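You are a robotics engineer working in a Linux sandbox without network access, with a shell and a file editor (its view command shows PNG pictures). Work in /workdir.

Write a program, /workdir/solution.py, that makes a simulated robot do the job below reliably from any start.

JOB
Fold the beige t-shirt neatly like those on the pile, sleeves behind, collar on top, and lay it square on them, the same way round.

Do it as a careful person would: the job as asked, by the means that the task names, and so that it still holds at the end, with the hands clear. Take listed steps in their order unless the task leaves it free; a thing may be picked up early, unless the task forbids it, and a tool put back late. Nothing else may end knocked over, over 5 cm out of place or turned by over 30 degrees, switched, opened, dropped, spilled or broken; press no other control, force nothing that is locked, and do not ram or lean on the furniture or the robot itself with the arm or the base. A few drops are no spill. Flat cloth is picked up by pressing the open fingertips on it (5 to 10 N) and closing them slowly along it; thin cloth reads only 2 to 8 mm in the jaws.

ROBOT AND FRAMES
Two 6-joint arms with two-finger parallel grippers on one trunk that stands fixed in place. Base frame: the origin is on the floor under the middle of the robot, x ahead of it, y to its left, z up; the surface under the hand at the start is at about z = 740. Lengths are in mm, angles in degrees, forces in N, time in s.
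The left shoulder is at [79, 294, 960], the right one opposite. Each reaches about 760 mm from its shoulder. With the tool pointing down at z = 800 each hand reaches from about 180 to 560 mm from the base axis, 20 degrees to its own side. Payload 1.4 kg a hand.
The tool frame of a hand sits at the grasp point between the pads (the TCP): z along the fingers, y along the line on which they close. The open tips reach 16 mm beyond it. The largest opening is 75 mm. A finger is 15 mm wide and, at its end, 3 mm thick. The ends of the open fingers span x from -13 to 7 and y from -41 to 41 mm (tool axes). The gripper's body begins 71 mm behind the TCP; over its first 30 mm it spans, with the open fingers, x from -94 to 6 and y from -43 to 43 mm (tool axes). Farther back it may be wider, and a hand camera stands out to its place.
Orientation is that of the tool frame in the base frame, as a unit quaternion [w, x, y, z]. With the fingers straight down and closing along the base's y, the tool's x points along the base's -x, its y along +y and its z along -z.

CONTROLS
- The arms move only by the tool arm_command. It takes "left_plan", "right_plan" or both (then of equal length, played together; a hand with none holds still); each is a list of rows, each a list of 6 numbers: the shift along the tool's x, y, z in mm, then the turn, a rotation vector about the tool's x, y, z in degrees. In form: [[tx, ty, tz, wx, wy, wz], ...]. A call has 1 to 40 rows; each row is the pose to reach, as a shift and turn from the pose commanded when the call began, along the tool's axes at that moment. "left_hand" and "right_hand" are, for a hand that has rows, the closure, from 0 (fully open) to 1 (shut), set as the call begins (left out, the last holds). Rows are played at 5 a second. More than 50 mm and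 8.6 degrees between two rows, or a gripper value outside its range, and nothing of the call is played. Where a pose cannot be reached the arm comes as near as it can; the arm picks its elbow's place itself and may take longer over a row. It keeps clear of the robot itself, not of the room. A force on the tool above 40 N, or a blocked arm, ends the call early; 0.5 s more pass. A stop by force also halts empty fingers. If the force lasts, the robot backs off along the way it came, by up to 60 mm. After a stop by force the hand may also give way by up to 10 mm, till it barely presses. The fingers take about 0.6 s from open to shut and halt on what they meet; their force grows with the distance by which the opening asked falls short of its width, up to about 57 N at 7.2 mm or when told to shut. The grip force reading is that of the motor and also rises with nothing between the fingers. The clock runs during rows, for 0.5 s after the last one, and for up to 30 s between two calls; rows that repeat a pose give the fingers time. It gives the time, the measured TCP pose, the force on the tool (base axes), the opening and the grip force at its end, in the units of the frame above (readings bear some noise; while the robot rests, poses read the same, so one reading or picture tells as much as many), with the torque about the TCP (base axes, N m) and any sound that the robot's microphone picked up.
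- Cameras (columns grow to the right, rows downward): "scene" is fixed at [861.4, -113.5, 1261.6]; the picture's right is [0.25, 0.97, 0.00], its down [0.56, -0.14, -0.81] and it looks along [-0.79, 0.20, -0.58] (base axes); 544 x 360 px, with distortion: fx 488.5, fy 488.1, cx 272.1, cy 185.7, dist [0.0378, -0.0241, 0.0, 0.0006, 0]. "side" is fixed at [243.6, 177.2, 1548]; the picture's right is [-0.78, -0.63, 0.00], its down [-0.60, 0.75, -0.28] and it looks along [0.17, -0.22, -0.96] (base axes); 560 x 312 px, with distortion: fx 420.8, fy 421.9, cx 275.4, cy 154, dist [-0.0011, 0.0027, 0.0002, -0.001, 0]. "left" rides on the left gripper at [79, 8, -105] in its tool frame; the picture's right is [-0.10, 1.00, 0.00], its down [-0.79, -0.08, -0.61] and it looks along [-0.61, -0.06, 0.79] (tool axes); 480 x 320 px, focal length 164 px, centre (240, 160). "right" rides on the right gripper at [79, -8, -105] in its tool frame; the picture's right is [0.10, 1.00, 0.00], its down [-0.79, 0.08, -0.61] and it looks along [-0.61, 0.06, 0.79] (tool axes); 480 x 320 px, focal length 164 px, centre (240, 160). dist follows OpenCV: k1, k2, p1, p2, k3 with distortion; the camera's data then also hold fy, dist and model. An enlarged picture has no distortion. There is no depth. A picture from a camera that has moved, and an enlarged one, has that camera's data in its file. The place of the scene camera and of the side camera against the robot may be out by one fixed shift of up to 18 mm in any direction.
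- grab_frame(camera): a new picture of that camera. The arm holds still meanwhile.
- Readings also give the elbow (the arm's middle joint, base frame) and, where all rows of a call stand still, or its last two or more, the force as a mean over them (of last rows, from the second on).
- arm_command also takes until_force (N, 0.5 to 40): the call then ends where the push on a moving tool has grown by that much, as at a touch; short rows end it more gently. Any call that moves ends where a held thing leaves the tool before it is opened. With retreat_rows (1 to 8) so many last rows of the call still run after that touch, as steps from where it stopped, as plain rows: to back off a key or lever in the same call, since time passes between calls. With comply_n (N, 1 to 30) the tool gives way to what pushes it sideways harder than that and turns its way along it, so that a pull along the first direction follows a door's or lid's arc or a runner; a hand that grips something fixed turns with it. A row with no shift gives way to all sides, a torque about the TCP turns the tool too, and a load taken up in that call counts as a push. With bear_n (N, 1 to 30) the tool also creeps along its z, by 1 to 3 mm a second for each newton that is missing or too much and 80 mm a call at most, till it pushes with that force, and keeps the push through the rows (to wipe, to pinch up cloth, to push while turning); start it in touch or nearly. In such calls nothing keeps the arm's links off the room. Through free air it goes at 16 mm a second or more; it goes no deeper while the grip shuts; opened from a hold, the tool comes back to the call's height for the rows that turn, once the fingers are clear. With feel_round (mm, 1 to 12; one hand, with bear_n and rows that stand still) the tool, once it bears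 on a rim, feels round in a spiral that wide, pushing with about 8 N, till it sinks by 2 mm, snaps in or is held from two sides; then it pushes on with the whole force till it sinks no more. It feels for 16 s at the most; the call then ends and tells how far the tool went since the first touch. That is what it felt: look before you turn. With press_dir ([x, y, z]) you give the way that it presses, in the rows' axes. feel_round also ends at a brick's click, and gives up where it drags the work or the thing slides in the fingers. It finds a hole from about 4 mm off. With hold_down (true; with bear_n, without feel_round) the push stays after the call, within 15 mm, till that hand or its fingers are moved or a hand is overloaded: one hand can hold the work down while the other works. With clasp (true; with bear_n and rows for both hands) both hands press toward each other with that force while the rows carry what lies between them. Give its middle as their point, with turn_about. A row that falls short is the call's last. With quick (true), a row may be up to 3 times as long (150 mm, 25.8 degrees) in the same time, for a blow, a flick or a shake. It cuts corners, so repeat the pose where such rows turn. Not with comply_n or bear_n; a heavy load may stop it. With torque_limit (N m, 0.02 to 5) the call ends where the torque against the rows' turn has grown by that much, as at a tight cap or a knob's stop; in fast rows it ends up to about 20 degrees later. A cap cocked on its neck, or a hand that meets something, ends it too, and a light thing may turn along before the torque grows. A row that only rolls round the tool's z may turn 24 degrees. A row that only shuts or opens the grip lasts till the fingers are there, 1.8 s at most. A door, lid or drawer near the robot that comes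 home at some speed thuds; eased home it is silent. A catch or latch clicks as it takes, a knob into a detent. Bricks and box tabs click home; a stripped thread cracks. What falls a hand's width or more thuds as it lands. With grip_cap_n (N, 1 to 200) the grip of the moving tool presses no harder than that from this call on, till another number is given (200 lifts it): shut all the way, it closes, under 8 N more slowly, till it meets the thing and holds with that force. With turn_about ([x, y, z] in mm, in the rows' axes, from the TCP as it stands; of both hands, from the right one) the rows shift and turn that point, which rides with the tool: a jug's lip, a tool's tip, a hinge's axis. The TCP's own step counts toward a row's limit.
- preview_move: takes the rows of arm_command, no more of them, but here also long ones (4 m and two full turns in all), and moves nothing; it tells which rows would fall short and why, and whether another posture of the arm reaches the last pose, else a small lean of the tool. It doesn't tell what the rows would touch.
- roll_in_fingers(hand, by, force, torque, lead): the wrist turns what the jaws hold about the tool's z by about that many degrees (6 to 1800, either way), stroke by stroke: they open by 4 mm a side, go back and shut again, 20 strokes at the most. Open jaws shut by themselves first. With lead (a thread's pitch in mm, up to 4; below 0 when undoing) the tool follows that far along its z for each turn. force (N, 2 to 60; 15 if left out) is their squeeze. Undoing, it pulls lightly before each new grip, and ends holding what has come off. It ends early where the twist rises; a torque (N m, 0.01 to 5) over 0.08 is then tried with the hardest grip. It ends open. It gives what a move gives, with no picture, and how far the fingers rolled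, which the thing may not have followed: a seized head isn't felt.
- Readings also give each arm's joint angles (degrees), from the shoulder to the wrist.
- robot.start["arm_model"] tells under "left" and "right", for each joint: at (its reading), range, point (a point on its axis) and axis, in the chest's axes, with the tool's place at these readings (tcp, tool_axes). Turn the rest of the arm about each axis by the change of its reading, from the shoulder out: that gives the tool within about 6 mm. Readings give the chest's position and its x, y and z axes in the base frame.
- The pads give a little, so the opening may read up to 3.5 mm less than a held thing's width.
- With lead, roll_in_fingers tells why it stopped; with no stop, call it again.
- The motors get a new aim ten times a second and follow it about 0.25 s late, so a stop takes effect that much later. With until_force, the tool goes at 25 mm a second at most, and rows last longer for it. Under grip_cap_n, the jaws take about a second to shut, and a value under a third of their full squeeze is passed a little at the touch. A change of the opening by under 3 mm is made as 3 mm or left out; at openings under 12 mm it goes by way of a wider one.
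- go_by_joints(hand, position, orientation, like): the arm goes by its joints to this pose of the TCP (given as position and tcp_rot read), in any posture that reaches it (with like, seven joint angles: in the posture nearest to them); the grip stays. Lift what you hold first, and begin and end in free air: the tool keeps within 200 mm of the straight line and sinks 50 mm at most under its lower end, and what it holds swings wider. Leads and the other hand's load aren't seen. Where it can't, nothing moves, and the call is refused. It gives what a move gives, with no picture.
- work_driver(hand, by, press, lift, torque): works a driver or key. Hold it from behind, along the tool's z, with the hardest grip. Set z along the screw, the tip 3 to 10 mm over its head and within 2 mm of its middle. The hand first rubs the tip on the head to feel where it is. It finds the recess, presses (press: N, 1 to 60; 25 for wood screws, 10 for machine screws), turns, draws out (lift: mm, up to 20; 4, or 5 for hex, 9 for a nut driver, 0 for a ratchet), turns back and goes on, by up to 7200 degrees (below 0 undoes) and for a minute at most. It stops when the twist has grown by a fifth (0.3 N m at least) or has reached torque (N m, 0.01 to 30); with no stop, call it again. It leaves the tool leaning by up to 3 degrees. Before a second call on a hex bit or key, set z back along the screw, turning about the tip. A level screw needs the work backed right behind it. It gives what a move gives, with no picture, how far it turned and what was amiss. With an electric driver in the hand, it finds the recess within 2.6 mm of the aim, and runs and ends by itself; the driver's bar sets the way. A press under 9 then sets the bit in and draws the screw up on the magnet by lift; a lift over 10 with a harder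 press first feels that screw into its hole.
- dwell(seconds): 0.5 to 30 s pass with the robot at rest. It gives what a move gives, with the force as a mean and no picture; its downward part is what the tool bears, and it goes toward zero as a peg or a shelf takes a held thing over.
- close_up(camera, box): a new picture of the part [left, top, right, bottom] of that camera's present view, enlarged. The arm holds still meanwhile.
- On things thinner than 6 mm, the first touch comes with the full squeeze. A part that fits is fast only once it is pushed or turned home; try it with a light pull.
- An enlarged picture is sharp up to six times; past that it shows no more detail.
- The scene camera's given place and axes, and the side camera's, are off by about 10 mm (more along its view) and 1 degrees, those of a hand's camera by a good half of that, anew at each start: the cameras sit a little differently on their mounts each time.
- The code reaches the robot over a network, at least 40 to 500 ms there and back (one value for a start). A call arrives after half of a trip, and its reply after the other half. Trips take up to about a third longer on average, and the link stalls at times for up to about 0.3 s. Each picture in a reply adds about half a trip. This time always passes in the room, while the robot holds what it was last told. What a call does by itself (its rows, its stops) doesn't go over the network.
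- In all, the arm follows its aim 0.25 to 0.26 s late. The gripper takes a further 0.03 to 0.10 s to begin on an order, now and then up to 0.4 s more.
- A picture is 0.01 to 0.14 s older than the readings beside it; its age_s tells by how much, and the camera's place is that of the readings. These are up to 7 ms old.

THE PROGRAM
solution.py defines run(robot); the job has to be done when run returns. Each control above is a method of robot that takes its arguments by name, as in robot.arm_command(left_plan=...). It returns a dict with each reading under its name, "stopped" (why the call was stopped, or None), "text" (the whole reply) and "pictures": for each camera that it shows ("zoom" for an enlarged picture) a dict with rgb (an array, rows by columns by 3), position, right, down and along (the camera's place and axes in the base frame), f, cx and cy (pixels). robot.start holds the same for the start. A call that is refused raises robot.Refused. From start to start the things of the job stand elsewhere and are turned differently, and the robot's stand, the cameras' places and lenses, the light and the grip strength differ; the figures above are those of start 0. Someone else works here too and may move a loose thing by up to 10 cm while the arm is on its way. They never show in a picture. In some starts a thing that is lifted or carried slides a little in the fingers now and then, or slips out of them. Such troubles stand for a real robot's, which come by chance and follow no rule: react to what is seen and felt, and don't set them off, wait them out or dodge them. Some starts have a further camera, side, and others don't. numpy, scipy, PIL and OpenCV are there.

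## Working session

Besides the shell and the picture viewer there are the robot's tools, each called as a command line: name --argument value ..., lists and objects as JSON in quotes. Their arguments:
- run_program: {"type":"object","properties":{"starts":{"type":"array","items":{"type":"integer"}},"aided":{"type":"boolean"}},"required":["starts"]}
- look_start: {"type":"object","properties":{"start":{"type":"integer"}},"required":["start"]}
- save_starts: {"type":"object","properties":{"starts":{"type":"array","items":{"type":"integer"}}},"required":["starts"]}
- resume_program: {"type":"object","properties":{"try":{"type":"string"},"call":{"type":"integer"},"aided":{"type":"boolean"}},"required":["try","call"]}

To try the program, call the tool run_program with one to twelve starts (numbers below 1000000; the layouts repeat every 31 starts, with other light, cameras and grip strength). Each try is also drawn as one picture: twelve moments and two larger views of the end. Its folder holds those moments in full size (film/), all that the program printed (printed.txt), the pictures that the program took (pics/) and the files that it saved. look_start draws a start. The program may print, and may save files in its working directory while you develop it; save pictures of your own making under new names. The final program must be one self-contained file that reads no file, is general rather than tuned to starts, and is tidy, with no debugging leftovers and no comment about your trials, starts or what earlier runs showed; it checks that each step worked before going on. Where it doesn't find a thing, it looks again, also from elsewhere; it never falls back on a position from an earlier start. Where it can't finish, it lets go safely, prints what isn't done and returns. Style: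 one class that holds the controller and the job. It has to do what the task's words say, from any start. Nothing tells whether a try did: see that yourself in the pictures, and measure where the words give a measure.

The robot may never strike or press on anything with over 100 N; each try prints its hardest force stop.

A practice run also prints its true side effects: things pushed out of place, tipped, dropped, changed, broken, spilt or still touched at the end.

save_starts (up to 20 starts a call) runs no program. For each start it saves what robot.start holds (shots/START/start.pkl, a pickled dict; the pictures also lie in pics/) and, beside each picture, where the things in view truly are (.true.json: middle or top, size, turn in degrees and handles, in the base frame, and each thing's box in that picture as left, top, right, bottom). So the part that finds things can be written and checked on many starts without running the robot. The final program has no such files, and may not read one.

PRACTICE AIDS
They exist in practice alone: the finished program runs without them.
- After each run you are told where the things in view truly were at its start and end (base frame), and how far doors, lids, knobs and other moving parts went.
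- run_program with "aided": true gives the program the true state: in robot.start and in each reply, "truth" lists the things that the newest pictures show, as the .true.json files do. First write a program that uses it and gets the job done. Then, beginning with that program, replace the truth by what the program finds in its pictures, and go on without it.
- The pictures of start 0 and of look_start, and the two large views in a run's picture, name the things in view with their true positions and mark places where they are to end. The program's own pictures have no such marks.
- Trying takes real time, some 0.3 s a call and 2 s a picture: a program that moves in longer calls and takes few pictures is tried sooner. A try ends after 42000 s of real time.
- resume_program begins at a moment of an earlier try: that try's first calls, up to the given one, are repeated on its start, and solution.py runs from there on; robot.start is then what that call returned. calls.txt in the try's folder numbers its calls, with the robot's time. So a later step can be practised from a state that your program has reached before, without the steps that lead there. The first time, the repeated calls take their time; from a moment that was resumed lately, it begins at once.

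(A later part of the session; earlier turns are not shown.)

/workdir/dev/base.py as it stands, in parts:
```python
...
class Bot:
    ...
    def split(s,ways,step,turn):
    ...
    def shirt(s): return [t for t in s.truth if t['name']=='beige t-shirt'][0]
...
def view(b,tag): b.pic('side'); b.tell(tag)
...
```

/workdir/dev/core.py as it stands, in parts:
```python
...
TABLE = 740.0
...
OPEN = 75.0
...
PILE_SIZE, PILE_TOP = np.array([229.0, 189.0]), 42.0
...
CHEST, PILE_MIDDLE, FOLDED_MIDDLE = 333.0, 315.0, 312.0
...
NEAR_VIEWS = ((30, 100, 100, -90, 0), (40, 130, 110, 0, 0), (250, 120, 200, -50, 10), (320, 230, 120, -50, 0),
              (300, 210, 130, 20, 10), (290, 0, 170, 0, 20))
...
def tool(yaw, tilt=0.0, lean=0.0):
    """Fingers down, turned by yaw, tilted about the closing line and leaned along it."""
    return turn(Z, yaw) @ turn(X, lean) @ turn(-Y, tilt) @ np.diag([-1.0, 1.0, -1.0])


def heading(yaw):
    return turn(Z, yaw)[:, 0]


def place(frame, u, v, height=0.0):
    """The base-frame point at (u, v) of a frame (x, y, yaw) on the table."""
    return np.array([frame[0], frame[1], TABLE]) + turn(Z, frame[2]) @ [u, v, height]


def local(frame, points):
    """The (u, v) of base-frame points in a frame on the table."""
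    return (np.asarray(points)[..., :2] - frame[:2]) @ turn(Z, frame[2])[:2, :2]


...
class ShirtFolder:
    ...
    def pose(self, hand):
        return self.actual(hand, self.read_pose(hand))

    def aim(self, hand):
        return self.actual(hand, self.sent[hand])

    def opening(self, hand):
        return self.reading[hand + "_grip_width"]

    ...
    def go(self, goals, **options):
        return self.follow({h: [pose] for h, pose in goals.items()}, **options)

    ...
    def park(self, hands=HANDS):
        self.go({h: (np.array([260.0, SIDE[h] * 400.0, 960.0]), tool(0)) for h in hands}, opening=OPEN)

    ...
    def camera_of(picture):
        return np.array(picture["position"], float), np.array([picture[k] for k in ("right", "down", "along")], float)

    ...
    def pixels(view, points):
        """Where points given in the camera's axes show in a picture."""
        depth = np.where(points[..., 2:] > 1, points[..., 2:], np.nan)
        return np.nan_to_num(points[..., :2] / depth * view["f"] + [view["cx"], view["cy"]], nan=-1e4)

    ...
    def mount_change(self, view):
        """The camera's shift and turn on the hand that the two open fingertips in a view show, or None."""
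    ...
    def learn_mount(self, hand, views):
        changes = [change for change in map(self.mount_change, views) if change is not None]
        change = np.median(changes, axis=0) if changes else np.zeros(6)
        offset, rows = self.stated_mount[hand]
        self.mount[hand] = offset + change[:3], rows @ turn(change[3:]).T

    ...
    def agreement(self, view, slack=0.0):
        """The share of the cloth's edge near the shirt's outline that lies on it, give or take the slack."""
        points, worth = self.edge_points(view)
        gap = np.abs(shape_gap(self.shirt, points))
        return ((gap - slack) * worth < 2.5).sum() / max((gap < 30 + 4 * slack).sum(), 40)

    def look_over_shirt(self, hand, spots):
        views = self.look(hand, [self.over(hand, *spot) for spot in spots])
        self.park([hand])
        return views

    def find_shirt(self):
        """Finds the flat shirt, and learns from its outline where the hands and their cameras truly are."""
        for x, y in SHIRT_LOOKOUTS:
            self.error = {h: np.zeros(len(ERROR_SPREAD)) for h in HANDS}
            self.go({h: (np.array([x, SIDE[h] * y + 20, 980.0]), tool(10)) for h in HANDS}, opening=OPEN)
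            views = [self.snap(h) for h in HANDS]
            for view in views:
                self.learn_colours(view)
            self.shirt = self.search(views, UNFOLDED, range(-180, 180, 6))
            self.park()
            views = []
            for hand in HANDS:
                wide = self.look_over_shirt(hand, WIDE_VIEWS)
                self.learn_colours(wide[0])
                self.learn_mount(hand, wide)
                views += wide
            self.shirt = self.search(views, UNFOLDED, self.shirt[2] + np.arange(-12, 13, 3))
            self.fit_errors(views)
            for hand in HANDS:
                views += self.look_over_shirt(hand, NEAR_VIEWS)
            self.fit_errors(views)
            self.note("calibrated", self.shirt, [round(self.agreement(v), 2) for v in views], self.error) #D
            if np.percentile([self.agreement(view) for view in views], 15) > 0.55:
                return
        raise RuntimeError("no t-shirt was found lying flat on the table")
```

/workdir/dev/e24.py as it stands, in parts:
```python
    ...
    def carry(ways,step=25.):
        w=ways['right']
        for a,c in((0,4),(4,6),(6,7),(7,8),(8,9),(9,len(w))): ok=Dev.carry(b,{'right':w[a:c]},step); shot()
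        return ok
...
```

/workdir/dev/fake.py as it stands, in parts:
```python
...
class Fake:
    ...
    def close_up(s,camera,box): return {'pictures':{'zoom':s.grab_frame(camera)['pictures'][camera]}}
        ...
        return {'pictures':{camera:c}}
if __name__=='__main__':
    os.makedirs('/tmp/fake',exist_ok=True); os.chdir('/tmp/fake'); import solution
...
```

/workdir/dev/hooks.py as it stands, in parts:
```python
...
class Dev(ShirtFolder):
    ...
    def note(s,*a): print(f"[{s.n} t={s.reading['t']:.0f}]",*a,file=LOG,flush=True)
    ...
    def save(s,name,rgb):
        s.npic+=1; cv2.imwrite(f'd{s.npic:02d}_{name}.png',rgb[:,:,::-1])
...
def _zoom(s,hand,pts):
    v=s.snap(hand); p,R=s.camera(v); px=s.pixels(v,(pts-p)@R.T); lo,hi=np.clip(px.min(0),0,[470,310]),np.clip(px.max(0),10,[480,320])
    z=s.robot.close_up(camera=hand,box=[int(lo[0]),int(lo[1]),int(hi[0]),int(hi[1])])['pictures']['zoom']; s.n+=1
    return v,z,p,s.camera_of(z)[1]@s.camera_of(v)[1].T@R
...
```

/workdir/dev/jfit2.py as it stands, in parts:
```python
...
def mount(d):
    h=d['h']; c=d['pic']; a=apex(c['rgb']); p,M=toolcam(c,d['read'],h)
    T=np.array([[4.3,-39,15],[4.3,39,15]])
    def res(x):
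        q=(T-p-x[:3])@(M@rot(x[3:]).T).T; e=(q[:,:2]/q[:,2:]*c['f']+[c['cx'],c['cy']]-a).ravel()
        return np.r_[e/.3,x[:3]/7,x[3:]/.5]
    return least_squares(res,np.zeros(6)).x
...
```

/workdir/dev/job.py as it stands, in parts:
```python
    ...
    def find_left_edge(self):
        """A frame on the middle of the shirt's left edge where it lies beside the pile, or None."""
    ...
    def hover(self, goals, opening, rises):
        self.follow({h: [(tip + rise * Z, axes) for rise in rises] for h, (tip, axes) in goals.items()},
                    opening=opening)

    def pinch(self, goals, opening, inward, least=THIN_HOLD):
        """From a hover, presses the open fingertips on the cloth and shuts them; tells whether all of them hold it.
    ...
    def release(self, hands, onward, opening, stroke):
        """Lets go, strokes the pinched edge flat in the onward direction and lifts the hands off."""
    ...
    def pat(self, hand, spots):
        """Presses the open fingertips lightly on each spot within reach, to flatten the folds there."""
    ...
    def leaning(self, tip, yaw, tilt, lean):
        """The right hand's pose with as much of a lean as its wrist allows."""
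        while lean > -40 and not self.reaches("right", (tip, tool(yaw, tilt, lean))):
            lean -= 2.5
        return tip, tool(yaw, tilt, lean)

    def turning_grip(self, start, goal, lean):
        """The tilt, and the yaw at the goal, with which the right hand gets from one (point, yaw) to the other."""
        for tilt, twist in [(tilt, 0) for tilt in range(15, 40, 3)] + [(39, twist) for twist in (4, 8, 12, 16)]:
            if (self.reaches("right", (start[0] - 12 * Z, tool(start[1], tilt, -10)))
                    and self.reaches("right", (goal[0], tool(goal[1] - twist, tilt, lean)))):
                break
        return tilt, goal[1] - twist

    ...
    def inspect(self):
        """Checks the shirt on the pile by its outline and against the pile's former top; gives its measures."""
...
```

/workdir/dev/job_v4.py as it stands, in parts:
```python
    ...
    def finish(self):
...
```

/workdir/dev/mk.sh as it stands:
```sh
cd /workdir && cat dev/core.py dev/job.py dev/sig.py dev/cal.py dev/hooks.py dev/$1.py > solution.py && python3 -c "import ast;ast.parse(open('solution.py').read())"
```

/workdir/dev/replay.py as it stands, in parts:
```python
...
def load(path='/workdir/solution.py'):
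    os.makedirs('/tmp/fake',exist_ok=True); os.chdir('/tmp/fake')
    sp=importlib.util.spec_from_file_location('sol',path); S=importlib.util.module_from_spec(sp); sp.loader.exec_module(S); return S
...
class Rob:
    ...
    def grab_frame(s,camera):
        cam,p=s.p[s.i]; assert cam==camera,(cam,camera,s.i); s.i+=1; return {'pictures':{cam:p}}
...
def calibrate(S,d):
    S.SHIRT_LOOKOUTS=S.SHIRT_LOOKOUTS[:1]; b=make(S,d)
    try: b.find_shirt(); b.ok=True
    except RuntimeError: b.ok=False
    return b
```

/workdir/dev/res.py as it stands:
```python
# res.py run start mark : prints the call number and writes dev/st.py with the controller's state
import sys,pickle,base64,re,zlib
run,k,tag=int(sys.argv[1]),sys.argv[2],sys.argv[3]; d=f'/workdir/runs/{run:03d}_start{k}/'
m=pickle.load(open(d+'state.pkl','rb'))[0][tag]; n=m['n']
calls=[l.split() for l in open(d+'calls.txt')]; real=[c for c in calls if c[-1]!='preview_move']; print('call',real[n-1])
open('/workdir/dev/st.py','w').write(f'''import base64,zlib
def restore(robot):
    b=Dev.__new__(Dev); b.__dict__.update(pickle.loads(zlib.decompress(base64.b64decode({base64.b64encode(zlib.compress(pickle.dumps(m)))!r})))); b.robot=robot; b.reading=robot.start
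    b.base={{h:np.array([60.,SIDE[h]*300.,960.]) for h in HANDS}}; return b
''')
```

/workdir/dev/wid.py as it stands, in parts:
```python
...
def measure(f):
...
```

View /workdir/dev/a.png

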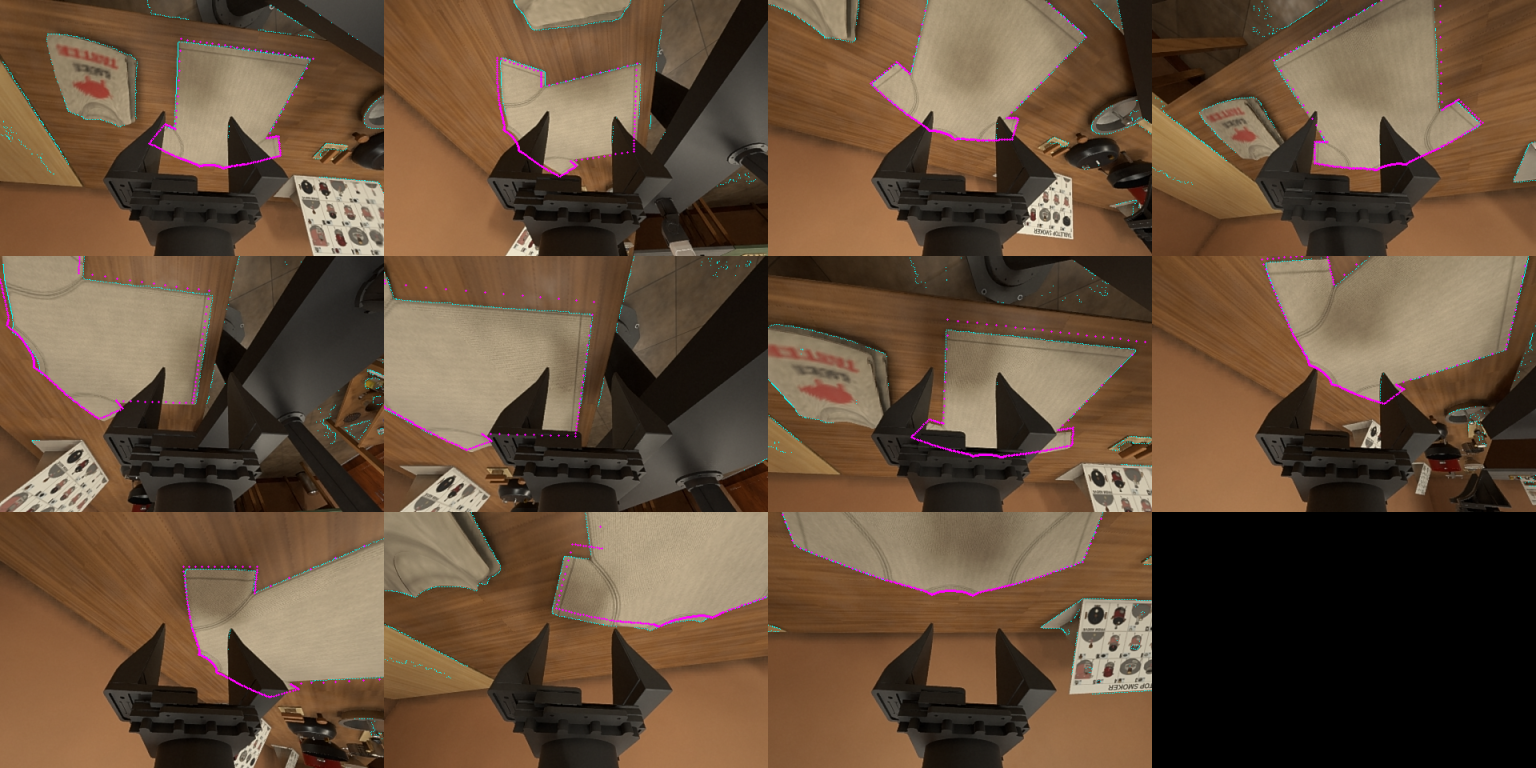

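```bash
cd /workdir && python3 - <<'E'
s=open('dev/core.py').read()
s=s.replace("""        changes = [change for change in map(self.mount_change, views) if change is not None]
        change = np.median(changes, axis=0) if changes else np.zeros(6)
""","""        \"\"\"Sets the camera's place on the hand to the one on which most views agree.\"\"\"
        changes = np.array([change for change in map(self.mount_change, views) if change is not None] or [np.zeros(6)])
        alike = np.linalg.norm(changes[:, None] - changes, axis=2) < 2
        change = changes[alike[(alike.sum(1) - np.linalg.norm(changes, axis=1) / 20).argmax()]].mean(0)
""")
s=s.replace("""                views += self.look_over_shirt(hand, NEAR_VIEWS)
""","""                views += self.look_over_shirt(hand, NEAR_VIEWS)
                self.learn_mount(hand, [view for view in views if view["hand"] == hand])
""")
open('dev/core.py','w').write(s)
E
sh dev/mk.sh e26; cat > dev/t8.py <<'E'
from replay import *
from multiprocessing import Pool
import re
def one(d):
    cv2.setNumThreads(1); S=load(); b=calibrate(S,d); V=b.seen[2:]; A=[b.agreement(v) for v in V]; n=[]
    for h in S.HANDS:
        c=[b.mount_change(v) for v in V if v['hand']==h]; n.append(sum(x is not None and np.linalg.norm(x[:3]-(b.mount[h][0]-b.stated_mount[h][0]))<1.5 for x in c))
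    return d[14:].replace('start',''),b.ok,np.percentile(A,15),min(A),n,b.shirt[:3]
if __name__=='__main__':
    D=sorted(sum([glob.glob(f'/workdir/runs/{r}_start*') for r in sys.argv[1:]],[]))
    R=Pool(6).map(one,D)
    print(len(R),'lowest'); [print(r[0],r[1],'%.2f %.2f'%r[2:4],*r[4:]) for r in sorted(R,key=lambda r:r[2])[:7]]
    print('fewest agreeing',sorted(min(r[4]) for r in R)[:12]); [print(r) for r in R if '103' in r[0]]
E
nproc
```

```text
2
```

save_starts --starts '[100,101,102,103,104,105,106,107,108,109,110,111]'

```text
shots/100: start.pkl, pics/000_scene.true.json, pics/000_right.true.json, pics/000_left.true.json, pics/000_side.true.json
shots/101: start.pkl, pics/000_scene.true.json, pics/000_right.true.json, pics/000_left.true.json, pics/000_side.true.json
shots/102: start.pkl, pics/000_scene.true.json, pics/000_right.true.json, pics/000_left.true.json, pics/000_side.true.json
shots/103: start.pkl, pics/000_scene.true.json, pics/000_right.true.json, pics/000_left.true.json, pics/000_side.true.json
shots/104: start.pkl, pics/000_scene.true.json, pics/000_right.true.json, pics/000_left.true.json, pics/000_side.true.json
shots/105: start.pkl, pics/000_scene.true.json, pics/000_right.true.json, pics/000_left.true.json, pics/000_side.true.json
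shots/106: start.pkl, pics/000_scene.true.json, pics/000_right.true.json, pics/000_left.true.json, pics/000_side.true.json
shots/107: start.pkl, pics/000_scene.true.json, pics/000_right.true.json, pics/000_left.true.json, pics/000_side.true.json
shots/108: start.pkl, pics/000_scene.true.json, pics/000_right.true.json, pics/000_left.true.json, pics/000_side.true.json
shots/109: start.pkl, pics/000_scene.true.json, pics/000_right.true.json, pics/000_left.true.json, pics/000_side.true.json
shots/110: start.pkl, pics/000_scene.true.json, pics/000_right.true.json, pics/000_left.true.json, pics/000_side.true.json
shots/111: start.pkl, pics/000_scene.true.json, pics/000_right.true.json, pics/000_left.true.json, pics/000_side.true.json
```

```bash
cd /workdir/dev && time OMP_NUM_THREADS=1 OPENBLAS_NUM_THREADS=1 python3 t8.py 023 025 026 028 029 030 2>&1 | tail -15; cd ..; ls runs/029_start109/film; python3 - <<'E'
import cv2,numpy as np,glob
for k in (109,106):
    print(k,[f.split('/')[-1][:-4] for f in sorted(glob.glob(f'runs/029_start{k}/pics/*.png'))][33:])
im=cv2.imread('runs/029_start109/film.png'); print(im.shape)
E
```

```text
63 lowest
028_9 True 0.90 0.64 [np.int64(9), np.int64(9)] [220.1 -43.3  15.8]
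025_30 True 0.94 0.89 [np.int64(9), np.int64(9)] [ 247.5 -111.6   15.9]
026_18 True 0.95 0.83 [np.int64(9), np.int64(9)] [ 232.  -112.2   15. ]
028_30 True 0.95 0.83 [np.int64(9), np.int64(9)] [ 248.1 -113.    16. ]
026_30 True 0.95 0.91 [np.int64(9), np.int64(9)] [ 247.5 -112.5   15.9]
028_26 True 0.97 0.86 [np.int64(9), np.int64(9)] [233.1 -43.9  15.9]
026_15 True 0.98 0.89 [np.int64(8), np.int64(8)] [231.4 -45.1  15.9]
fewest agreeing [np.int64(7), np.int64(7), np.int64(7), np.int64(7), np.int64(7), np.int64(7), np.int64(7), np.int64(7), np.int64(7), np.int64(8), np.int64(8), np.int64(8)]
('029_103', True, np.float64(1.0), np.float64(0.9423631123919308), [np.int64(7), np.int64(9)], array([231.2, -42.2,  15.4]))
('030_103', True, np.float64(1.0), np.float64(0.9506578947368421), [np.int64(7), np.int64(9)], array([231. , -41.2,  15.1]))
00_0s.png
01_20s.png
02_39s.png
03_60s.png
04_81s.png
05_104s.png
06_123s.png
07_148s.png
08_176s.png
09_210s.png
10_249s.png
11_280s.png
109 ['086_right', '087_left', '096_right', '097_left', '099_right', '100_left', '110_right', '114_left', '117_left', '129_left', '133_right', '137_right', '139_right', '141_right', '144_right', '146_right', '148_right', '159_right', '173_right']
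106 ['091_right', '092_left', '100_right', '101_left', '104_right', '105_left', '114_right', '118_left', '122_left', '134_left', '137_right', '141_right', '143_right', '146_right', '148_right', '150_right', '152_right', '163_right', '177_right']
(1000, 1280, 3)
real	4m35.274s
user	8m57.912s
sys	0m5.935s
```

```bash
cd /workdir && sed -i 's/for view in views\], 15) > 0.55/for view in views], 15) > 0.7/' dev/core.py && python3 - <<'E'
import cv2,numpy as np,glob
R=[]
for k,N in ((109,('110_right','129_left','159_right','173_right')),(106,('114_right','134_left','163_right','177_right'))):
    R.append(np.hstack([cv2.resize(cv2.imread(f'runs/029_start{k}/pics/{n}.png')[0:190,135:345],None,fx=1.85,fy=1.85,interpolation=cv2.INTER_CUBIC) for n in N]))
cv2.imwrite('dev/a.png',np.vstack(R))
E
```

```text
(no output)
```

View /workdir/dev/a.png

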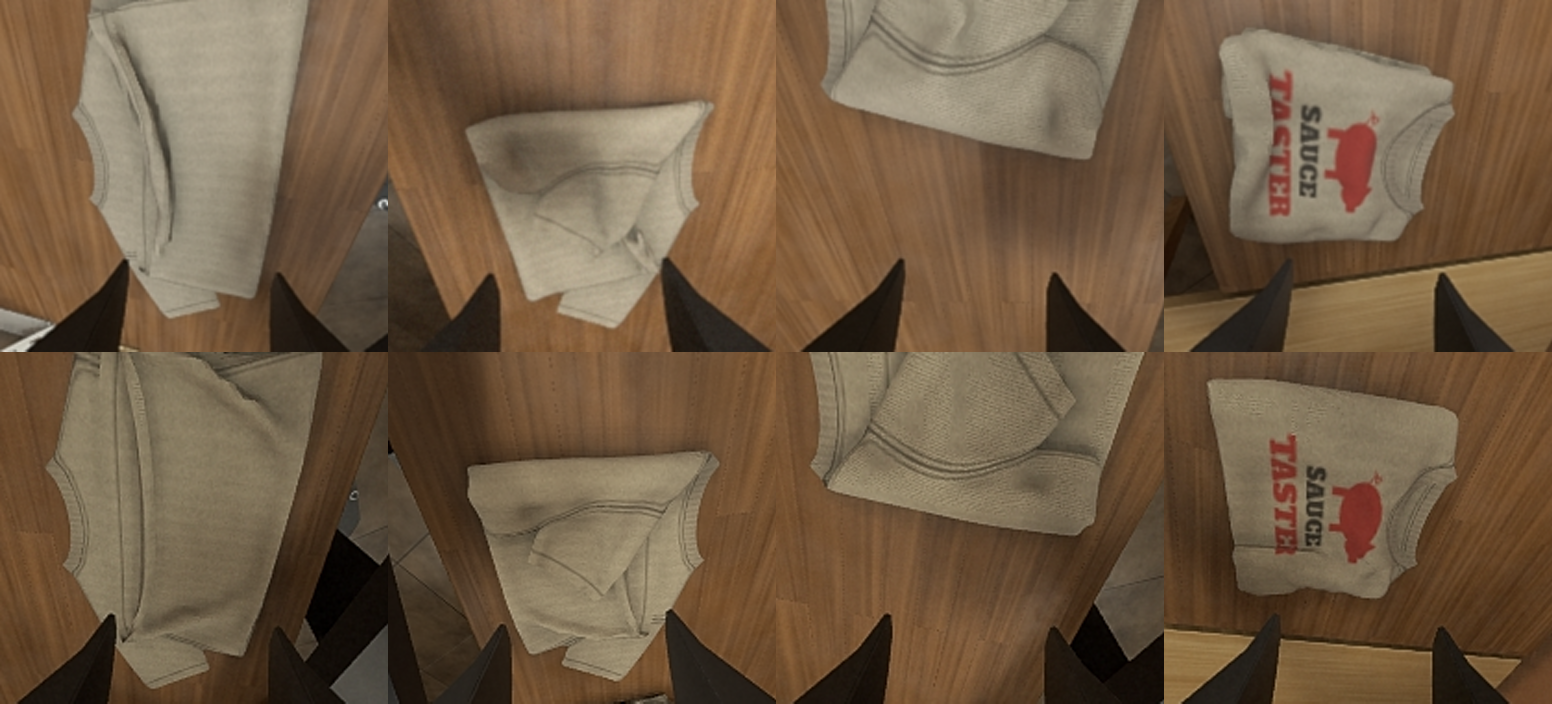

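```bash
cd /workdir && python3 dev/res.py 26 20 drawn && sed -i "s/; return b$/; b.pile_pattern=getattr(b,'pile_top',None) if getattr(b,'pile_pattern',None) is None else b.pile_pattern; return b/" dev/res.py && python3 dev/res.py 26 20 drawn && ls runs/026_start20/pics | head -8 | tr '\n' ' ' && cat > dev/film.py <<'E'
def zoom_fixed(b,cam,pts):
    c=b.robot.start['pictures'].get(cam) or b.robot.grab_frame(camera=cam)['pictures'][cam]; p,R=b.camera_of(c); px=b.pixels(c,(pts-p)@R.T); H,W=c['rgb'].shape[:2]
    m=(px.min(0)+px.max(0))/2; h=max(np.ptp(px[:,0])/W,np.ptp(px[:,1])/H)*np.array([W,H])/2; lo=np.clip(m-h,0,[W,H]-2*h); hi=lo+2*h
    return b.robot.close_up(camera=cam,box=[int(lo[0]),int(lo[1]),int(hi[0]),int(hi[1])])['pictures']['zoom']['rgb']
class Film:
    def __init__(s,b,left=True):
        s.b=b; s.shots=[]; P=b.pile; s.box=np.array([place(P,u,v,h) for u in(200,430) for v in(-110,150) for h in(20,110)]); s.cams={}; s.left=left
    def shot(s):
        b=s.b; out=[]
        for cam in s.cams_used:
            if cam=='left': im=_zoom(b,'left',s.box)[1]['rgb']
            else:
                if cam not in s.cams: s.cams[cam]=b.robot.grab_frame(camera=cam)['pictures'][cam]
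                b.robot.start.setdefault('pictures',{})[cam]=s.cams[cam]; im=zoom_fixed(b,cam,s.box)
            out.append(cv2.resize(im,(390,260),interpolation=cv2.INTER_AREA))
        s.shots.append(np.vstack(out))
    cams_used=('scene','left')
    def done(s):
        while len(s.shots)%4: s.shots.append(s.shots[0]*0)
        s.b.save('film',np.vstack([np.hstack(s.shots[i:i+4]) for i in range(0,len(s.shots),4)]))
def flip(b,edge,F=None,shift=-10,high=25,lean=33,far=-74,end=-63,rise=107,cuts=(5,7,8,9,10)):
    height=PILE_TOP+high; spot=place(edge,shift,-4.5,6); taut=place(b.pile,FOLDED_MIDDLE+shift,far,height+1); slack=place(b.pile,FOLDED_MIDDLE+shift,end,height)
    tilt,yaw=b.turning_grip((spot,edge[2]),(taut,b.pile[2]),lean); goal={'right':(spot,tool(edge[2],tilt,-10))}
    b.hover(goal,44,(120,70,45)); b.pinch(goal,44,heading(edge[2]-90),least=2.0); start,way=b.pose('right')[0],[]
    for angle in np.linspace(0,np.pi,11)[1:]:
        share=(1-np.cos(angle))/2
        way.append(b.leaning(start+(taut-start)*share+rise*np.sin(angle)*Z,edge[2]+(yaw-edge[2])*share,tilt,(lean+10)*share**2-10))
    way.append(b.leaning(slack,yaw,tilt,lean)); cuts=[0,*cuts,11] if F else [0,11]
    for a,c in zip(cuts,cuts[1:]):
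        b.carry({'right':way[a:c]})
        if F and a==0 and 'left' in F.cams_used: b.go({'left':(place(b.pile,130,330,120),tool(b.pile[2]-55,25))},opening=OPEN)
        if F: F.shot()
    b.note('put',local(b.pile,b.pose('right')[0]),b.pose('right')[0][2]-TABLE,b.opening('right'),tilt)
    b.release(['right'],heading(b.pile[2]-90),26,40); b.go({'right':(b.aim('right')[0]+50*Z,tool(b.pile[2]))},opening=OPEN)
    if F: F.shot()
def pats(b): b.pat("right",[place(b.pile,FOLDED_MIDDLE+u,v,PILE_TOP+14) for u,v in ((0,-50),(-72,-50),(-72,50),(0,50),(66,50),(66,-50))])
def verdict(b):
    try: b.note(b.inspect())
    except RuntimeError as e: b.note(e)
    b.finish()
E
cat > dev/r1.py <<'E'
def run(robot):
    b=restore(robot); F=Film(b); flip(b,b.find_left_edge(),F,shift=-7,high=35,far=-76,end=-63)
    pats(b); b.go({'right':(b.aim('right')[0]+50*Z-80*Y,tool(b.pile[2]))}); F.shot(); F.done(); b.park(['left']); verdict(b)
E
grep VARIANT runs/026_start20/log.txt; cat dev/st.py dev/film.py dev/r1.py > dev/e24.py; sh dev/mk.sh e24
```

```text
call ['131', '205.2', 's', 'arm_command']
call ['131', '205.2', 's', 'arm_command']
000_left.json 000_left.png 000_right.json 000_right.png 000_scene.json 000_scene.png 000_side.json 000_side.png [0 t=0] VARIANT 20 {} {'fold': 58} {} {'high': 35, 'end': -63}
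```

resume_program --try "026_start20" --call 131 --aided true

```text
start 20: the program ran to its end; ended at 262 s after 51 calls; force stops 0; side effects: none; picture: runs/032_start20/film.png
truly, at the start (base frame, mm): beige t-shirt middle [459.0, 89.0, 742.0], its own corners (two of the hem, then the upper outer ends) [[279.0, -133.0, 742.0], [191.0, 188.0, 742.0], [503.0, 363.0, 743.0], [636.0, -124.0, 743.0]], the middle of its top edge [654.0, 142.0, 742.0], 100% lying open; side handle middle [409.0, 505.0, 762.0], turned -75.0 degrees; water pan middle [194.0, 493.0, 772.0], turned -75.0 degrees; lid knob middle [307.0, 535.0, 757.0], turned -75.0 degrees; handle rest middle [402.0, 530.0, 750.0], turned -75.0 degrees; side handle middle [396.0, 554.0, 762.0], turned -75.0 degrees; folded beige t-shirt middle [496.0, -330.0, 771.0], turned -82.0 degrees; folded beige t-shirt middle [497.0, -322.0, 750.0], turned -85.0 degrees
truly, at the end (base frame, mm): beige t-shirt middle [481.0, -345.0, 795.0], its own corners (two of the hem, then the upper outer ends) [[555.0, -293.0, 787.0], [531.0, -411.0, 798.0], [499.0, -314.0, 786.0], [519.0, -365.0, 789.0]], the middle of its top edge [592.0, -349.0, 783.0], 28% lying open; water pan middle [194.0, 493.0, 772.0], turned -75.0 degrees; lid knob middle [307.0, 535.0, 757.0], turned -75.0 degrees; side handle middle [409.0, 505.0, 762.0], turned -75.0 degrees; handle rest middle [402.0, 530.0, 750.0], turned -75.0 degrees; folded beige t-shirt middle [496.0, -330.0, 771.0], turned -82.0 degrees; folded beige t-shirt middle [497.0, -322.0, 750.0], turned -85.0 degrees; fire door middle [112.0, 629.0, 784.0], turned -75.0 degrees; parts stand middle [88.0, 713.0, 763.0], turned -75.0 degrees
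```

```bash
cd /workdir; d=$(ls -d runs/*_start20* | tail -1); echo $d; cut -c1-200 $d/log.txt | tail -12; cp $d/d*_film.png dev/a.png
```

```text
runs/032_start20
[126 t=209] PILEAT [[496.0, -330.0]]
[126 t=209] left edge 318.54999999999995 244.0 near far 202.0 438.5 yaw -4.541325423406948
[128 t=215] pressed {'right': (array([-3.6,  0.8, -4.7]), [-2.0, -1.3, 6.8])}
[129 t=216] shut {'right': (array([-4. , -6.6, -2.9]), 5.5)}
[148 t=229] put [301.1 -68.5] 65.60651671603307 5.2 15
[162 t=258] RESULT [ 3.5 17.5 -5.5 -2.5] 14 -18 48.0
[162 t=258] the shirt's front does not lie flat on top (its edges are within 18 mm of the pile's, its collar within 18 mm of the middle)
[165 t=259] TRUTH final hemR,hemL,cuffL,cuffR [[409, 14], [372, -101], [351, -1], [365, -54]] neck [439, -46] top 88.0
[165 t=259] ONPILE [[-110, -73], [75, -126], [102, 67], [-116, 77], [92, -32]] 46.0
```

View /workdir/dev/a.png

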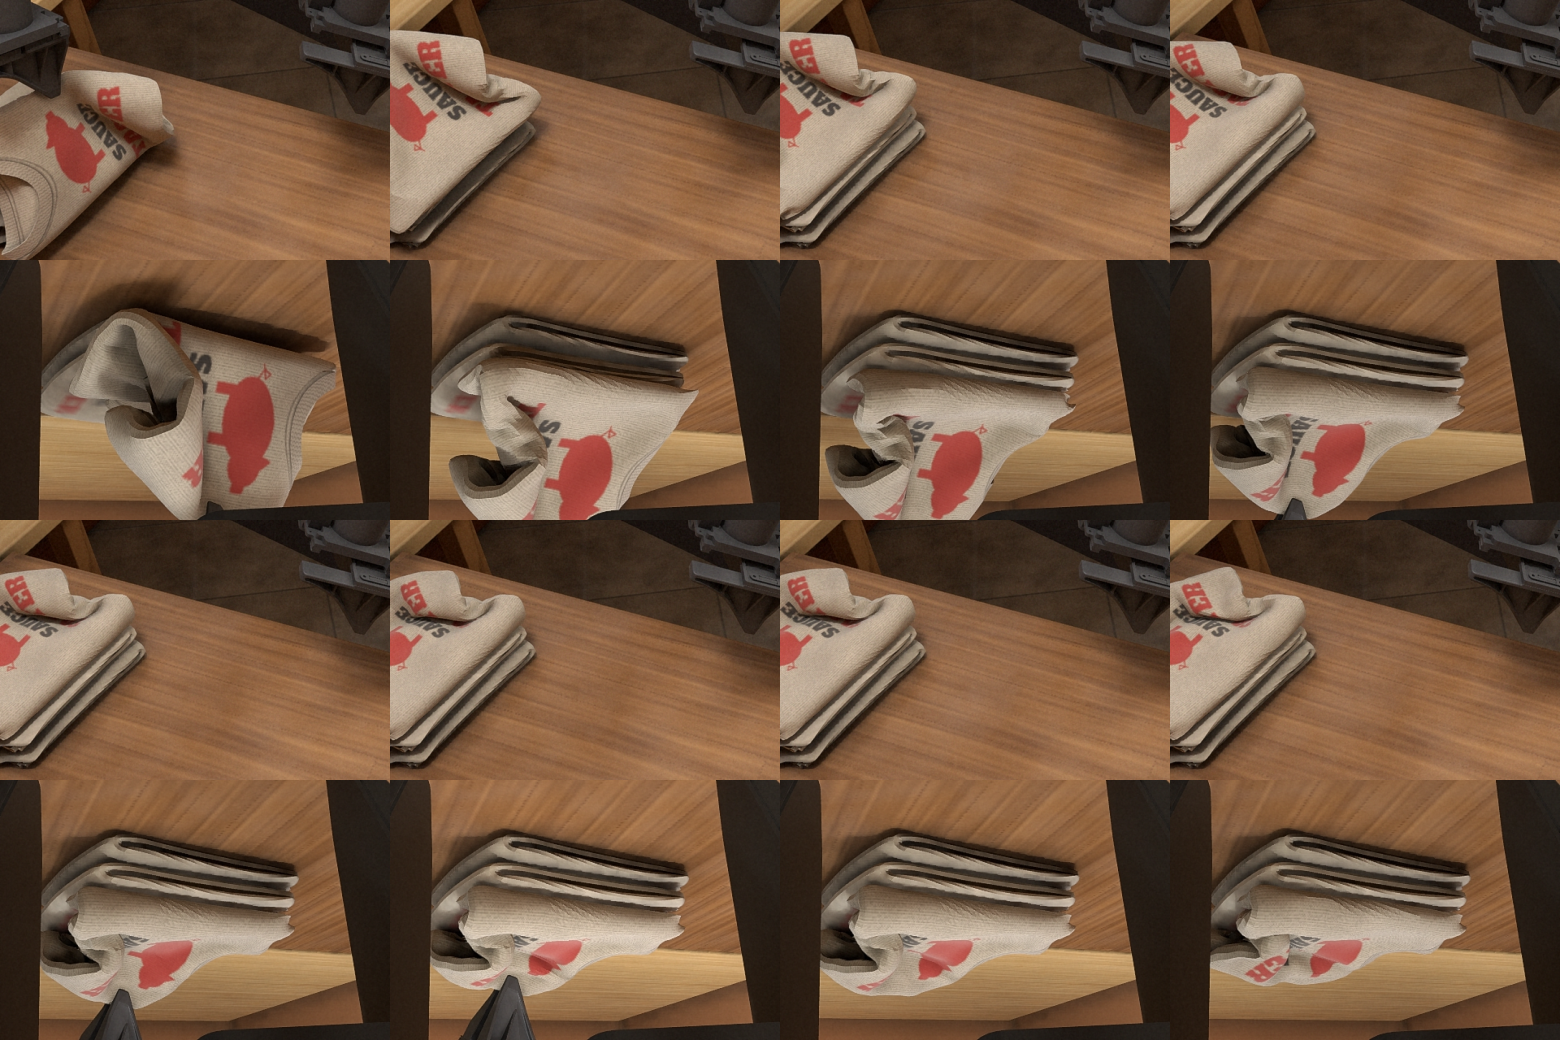

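```bash
cd /workdir && python3 - <<'E'
s=open('dev/film.py').read()
s=s.replace("im=_zoom(b,'left',s.box)[1]['rgb']","im=_zoom(b,'left',s.box)[1]['rgb'][::-1,::-1]").replace("cams_used=('scene','left')","cams_used=('left',)").replace("for v in(-110,150) for h in(20,110)","for v in(-110,120) for h in(20,150)")
s=s.replace("""        while len(s.shots)%4: s.shots.append(s.shots[0]*0)
        s.b.save('film',np.vstack([np.hstack(s.shots[i:i+4]) for i in range(0,len(s.shots),4)]))""","        s.b.save('film',np.hstack(s.shots))").replace("(390,260)","(300,200)").replace("cuts=(5,7,8,9,10)","cuts=(4,6,8)")
open('dev/film.py','w').write(s)
E
cat > dev/rv.sh <<'E'
# rv.sh "args" : builds a filmed flip with these arguments
cd /workdir; cat > dev/r1.py <<F
def run(robot):
    b=restore(robot); b.note('VARIANT',"$1"); F=Film(b); flip(b,b.find_left_edge(),F,$1)
    pats(b); F.done(); b.park(['left']); verdict(b)
F
cat dev/st.py dev/film.py dev/r1.py > dev/e24.py; sh dev/mk.sh e24
E
cat > dev/rs.py <<'E'
# rs.py runs : film strips and final pictures of resumed runs
import sys,glob,cv2,numpy as np,re
from wid import measure
R=[]
for r in sys.argv[1:]:
    d=glob.glob(f'/workdir/runs/{int(r):03d}_start*')[0]; L=open(d+'/log.txt').read(); f=glob.glob(d+'/d*_final.png')[0]; m=measure(f)
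    g=lambda k:re.findall(k+'(.*)',L)[-1]
    print(r,g('VARIANT'),'|',g('RESULT'),'| W %.0f L %.0f fill %.2f'%(m['left']-m['right'],m['far']-m['near'],m['fill']),g('ONPILE').split('[')[-1])
    a=cv2.imread(glob.glob(d+'/d*_film.png')[0]); b=cv2.imread(f)[25:-15]; im=np.hstack([a,cv2.resize(b,(208,200),interpolation=cv2.INTER_AREA)]); cv2.putText(im,g('VARIANT'),(2,14),0,.5,(0,255,255),1); R.append(im)
w=max(r.shape[1] for r in R); cv2.imwrite('/workdir/dev/a.png',np.vstack([np.pad(r,((0,0),(0,w-r.shape[1]),(0,0))) for r in R]))
E
sh dev/rv.sh "shift=-32"
```

```text
(no output)
```

resume_program --try "026_start20" --call 131 --aided true

```text
start 20: the program ran to its end; ended at 258 s after 33 calls; force stops 0; side effects: none; picture: runs/033_start20/film.png
truly, at the start (base frame, mm): beige t-shirt middle [459.0, 89.0, 742.0], its own corners (two of the hem, then the upper outer ends) [[279.0, -133.0, 742.0], [191.0, 188.0, 742.0], [503.0, 363.0, 743.0], [636.0, -124.0, 743.0]], the middle of its top edge [654.0, 142.0, 742.0], 100% lying open; side handle middle [409.0, 505.0, 762.0], turned -75.0 degrees; water pan middle [194.0, 493.0, 772.0], turned -75.0 degrees; lid knob middle [307.0, 535.0, 757.0], turned -75.0 degrees; handle rest middle [402.0, 530.0, 750.0], turned -75.0 degrees; side handle middle [396.0, 554.0, 762.0], turned -75.0 degrees; folded beige t-shirt middle [496.0, -330.0, 771.0], turned -82.0 degrees; folded beige t-shirt middle [497.0, -322.0, 750.0], turned -85.0 degrees
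truly, at the end (base frame, mm): beige t-shirt middle [478.0, -341.0, 794.0], its own corners (two of the hem, then the upper outer ends) [[552.0, -296.0, 786.0], [531.0, -399.0, 797.0], [491.0, -302.0, 787.0], [519.0, -365.0, 789.0]], the middle of its top edge [596.0, -338.0, 783.0], 30% lying open; water pan middle [194.0, 493.0, 772.0], turned -75.0 degrees; side handle middle [409.0, 505.0, 762.0], turned -75.0 degrees; handle rest middle [402.0, 530.0, 750.0], turned -75.0 degrees; folded beige t-shirt middle [496.0, -330.0, 771.0], turned -82.0 degrees; folded beige t-shirt middle [497.0, -322.0, 750.0], turned -85.0 degrees; fire door middle [112.0, 629.0, 784.0], turned -75.0 degrees; smoker lid middle [314.0, 682.0, 775.0], turned -75.0 degrees; parts stand middle [88.0, 713.0, 763.0], turned -75.0 degrees
```

```bash
cd /workdir; sh dev/rv.sh "shift=-10,rise=60"
```

```text
(no output)
```

resume_program --try "026_start20" --call 131 --aided true

```text
start 20: the program ran to its end; ended at 257 s after 33 calls; force stops 0; side effects: none; picture: runs/034_start20/film.png
truly, at the start (base frame, mm): beige t-shirt middle [459.0, 89.0, 742.0], its own corners (two of the hem, then the upper outer ends) [[279.0, -133.0, 742.0], [191.0, 188.0, 742.0], [503.0, 363.0, 743.0], [636.0, -124.0, 743.0]], the middle of its top edge [654.0, 142.0, 742.0], 100% lying open; side handle middle [409.0, 505.0, 762.0], turned -75.0 degrees; water pan middle [194.0, 493.0, 772.0], turned -75.0 degrees; lid knob middle [307.0, 535.0, 757.0], turned -75.0 degrees; handle rest middle [402.0, 530.0, 750.0], turned -75.0 degrees; side handle middle [396.0, 554.0, 762.0], turned -75.0 degrees; folded beige t-shirt middle [496.0, -330.0, 771.0], turned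 -82.0 degrees; folded beige t-shirt middle [497.0, -322.0, 750.0], turned -85.0 degrees
truly, at the end (base frame, mm): beige t-shirt middle [479.0, -338.0, 794.0], its own corners (two of the hem, then the upper outer ends) [[554.0, -291.0, 787.0], [530.0, -398.0, 797.0], [501.0, -295.0, 796.0], [519.0, -366.0, 789.0]], the middle of its top edge [603.0, -331.0, 783.0], 30% lying open; water pan middle [194.0, 493.0, 772.0], turned -75.0 degrees; side handle middle [409.0, 505.0, 762.0], turned -75.0 degrees; handle rest middle [402.0, 530.0, 750.0], turned -75.0 degrees; folded beige t-shirt middle [496.0, -330.0, 771.0], turned -82.0 degrees; folded beige t-shirt middle [497.0, -322.0, 750.0], turned -85.0 degrees; fire door middle [112.0, 629.0, 784.0], turned -75.0 degrees; smoker lid middle [314.0, 682.0, 775.0], turned -75.0 degrees; parts stand middle [88.0, 713.0, 763.0], turned -75.0 degrees
```

```bash
cd /workdir; sh dev/rv.sh "shift=-10,rise=160"
```

```text
(no output)
```

resume_program --try "026_start20" --call 131 --aided true

```text
start 20: the program ran to its end; ended at 259 s after 33 calls; force stops 0; side effects: none; picture: runs/035_start20/film.png
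truly, at the start (base frame, mm): beige t-shirt middle [459.0, 89.0, 742.0], its own corners (two of the hem, then the upper outer ends) [[279.0, -133.0, 742.0], [191.0, 188.0, 742.0], [503.0, 363.0, 743.0], [636.0, -124.0, 743.0]], the middle of its top edge [654.0, 142.0, 742.0], 100% lying open; side handle middle [409.0, 505.0, 762.0], turned -75.0 degrees; water pan middle [194.0, 493.0, 772.0], turned -75.0 degrees; lid knob middle [307.0, 535.0, 757.0], turned -75.0 degrees; handle rest middle [402.0, 530.0, 750.0], turned -75.0 degrees; side handle middle [396.0, 554.0, 762.0], turned -75.0 degrees; folded beige t-shirt middle [496.0, -330.0, 771.0], turned -82.0 degrees; folded beige t-shirt middle [497.0, -322.0, 750.0], turned -85.0 degrees
truly, at the end (base frame, mm): beige t-shirt middle [480.0, -355.0, 794.0], its own corners (two of the hem, then the upper outer ends) [[556.0, -287.0, 786.0], [531.0, -399.0, 801.0], [501.0, -370.0, 788.0], [519.0, -364.0, 788.0]], the middle of its top edge [585.0, -365.0, 783.0], 29% lying open; water pan middle [194.0, 493.0, 772.0], turned -75.0 degrees; side handle middle [409.0, 505.0, 762.0], turned -75.0 degrees; handle rest middle [402.0, 530.0, 750.0], turned -75.0 degrees; folded beige t-shirt middle [496.0, -330.0, 771.0], turned -82.0 degrees; folded beige t-shirt middle [497.0, -322.0, 750.0], turned -85.0 degrees; fire door middle [112.0, 629.0, 784.0], turned -75.0 degrees; smoker lid middle [314.0, 682.0, 775.0], turned -75.0 degrees; parts stand middle [88.0, 713.0, 763.0], turned -75.0 degrees
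```

```bash
cd /workdir/dev; python3 rs.py 33 34 35
```

```text
33  shift=-32 |  [ 5.5 17.5 -1.5 -4.5] 12 -10 89.0 | W 200 L 222 fill 0.87 98, -22]] 39.0
34  shift=-10,rise=60 |  [ 7.5  7.5  2.5 -4.5] 14 -8 90.0 | W 190 L 227 fill 0.89 106, -16]] 39.0
35  shift=-10,rise=160 |  [  3.5  28.5 -10.5  -4.5] 10 -24 86.0 | W 210 L 214 fill 0.87 83, -47]] 45.0
```

View /workdir/dev/a.png

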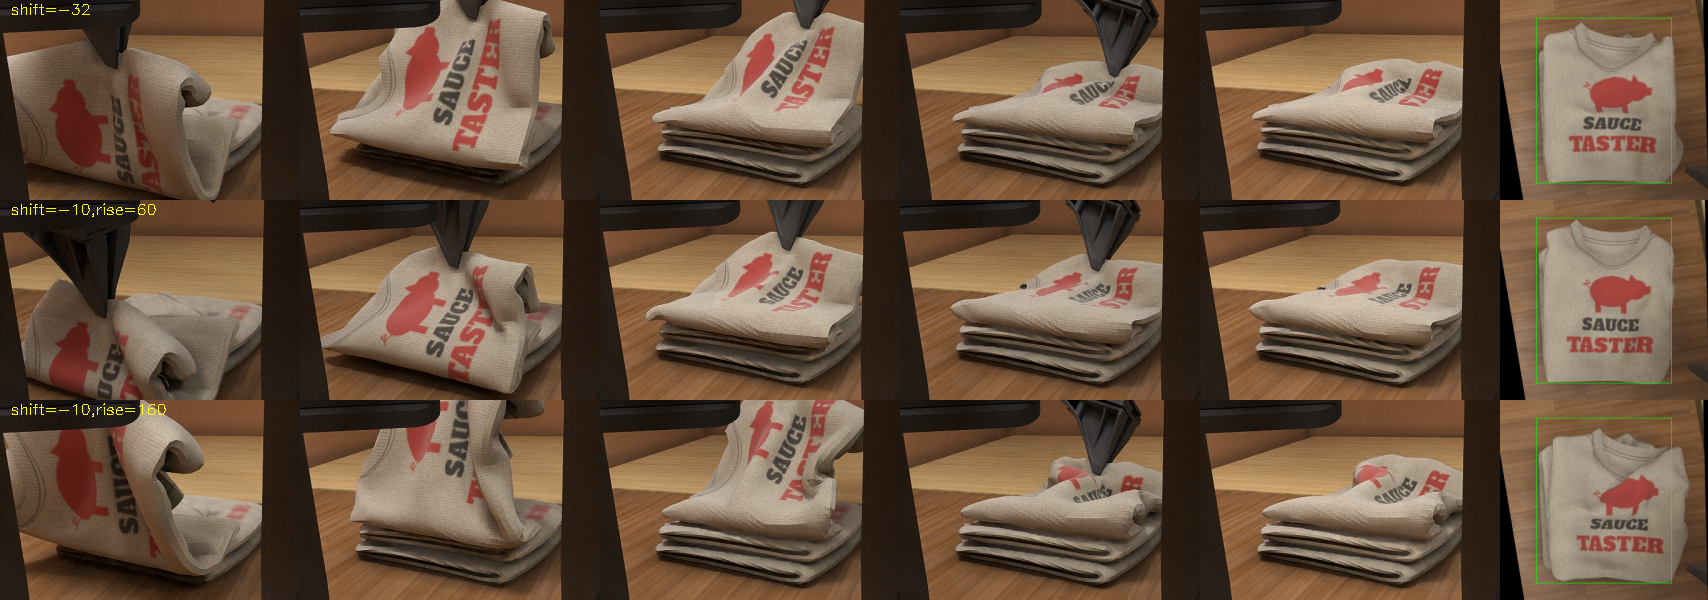

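```bash
cd /workdir && cat runs/0[12]*_start*/log.txt 2>/dev/null | grep -h "  \.\. " | sed 's/\[[0-9]* t=[0-9]*\] *//; s/[0-9]\+\(\.[0-9]*\)\?/N/g' | cut -c1-260 | sort | uniq -c | sort -rn | head -12; grep -n "def which" -A4 dev/sig.py | cut -c1-220
```

```text
     45 .. None ['right hand out of reach, approached as far as the arm can: row N (row N: the arm would meet the other arm; short by N mm and N degrees)']
     35 .. None ['stops so far: N, the hardest at N N']
     29 .. None ['left hand out of reach, approached as far as the arm can: row N (row N: the arm would meet the other arm; short by N mm and N degrees)']
     19 .. None ['stops so far: N']
     19 .. None ["left hand out of reach, approached as far as the arm can: row N (row N: the arm would meet the robot's body; short by N mm and N degrees)"]
      8 .. None ['left hand out of reach, approached as far as the arm can: row N (row N: the arm would meet the other arm; short by N mm and N degrees)', 'right hand out of reach, approached as far as the arm can: row N (row N: the arm would meet the other arm; short
      6 .. None ['left hand out of reach, approached as far as the arm can: row N (row N: the arm is stretched; short by N mm and N degrees)']
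      4 .. None ['the right forearm leant on something, up to N N']
      4 .. None ['left hand out of reach, approached as far as the arm can: row N (row N: the arm would meet the other arm; short by N mm and N degrees)', 'the right forearm leant on something, up to N N']
      3 .. None ['right hand out of reach, approached as far as the arm can: row N (row N: the arm is stretched; short by N mm and N degrees)']
      3 .. None ['right hand out of reach, approached as far as the arm can: row N (row N: joint N, N at its end (N is at the shoulder); short by N mm and N degrees)']
      2 .. stopped in row N (left hand): the arm was blocked (hand on the other arm); the commanded pose is now the measured one ['left hand out of reach, approached as far as the arm can: row N (row N: the arm would meet the other arm; short by N mm and N degrees)', 
2:def which(robot): return SIG.get(tuple(robot.start['left_position']))
3-PILE= {0: [522.0, -326.0, 10.0], 1: [508.0, -275.0, 9.0], 2: [543.0, -331.0, -6.0], 3: [482.0, -295.0, 9.0], 5: [478.0, -476.0, 17.0], 6: [487.0, -283.0, 2.0], 7: [482.0, -474.0, 11.0], 8: [471.0, -392.0, 9.0], 9: [471
```

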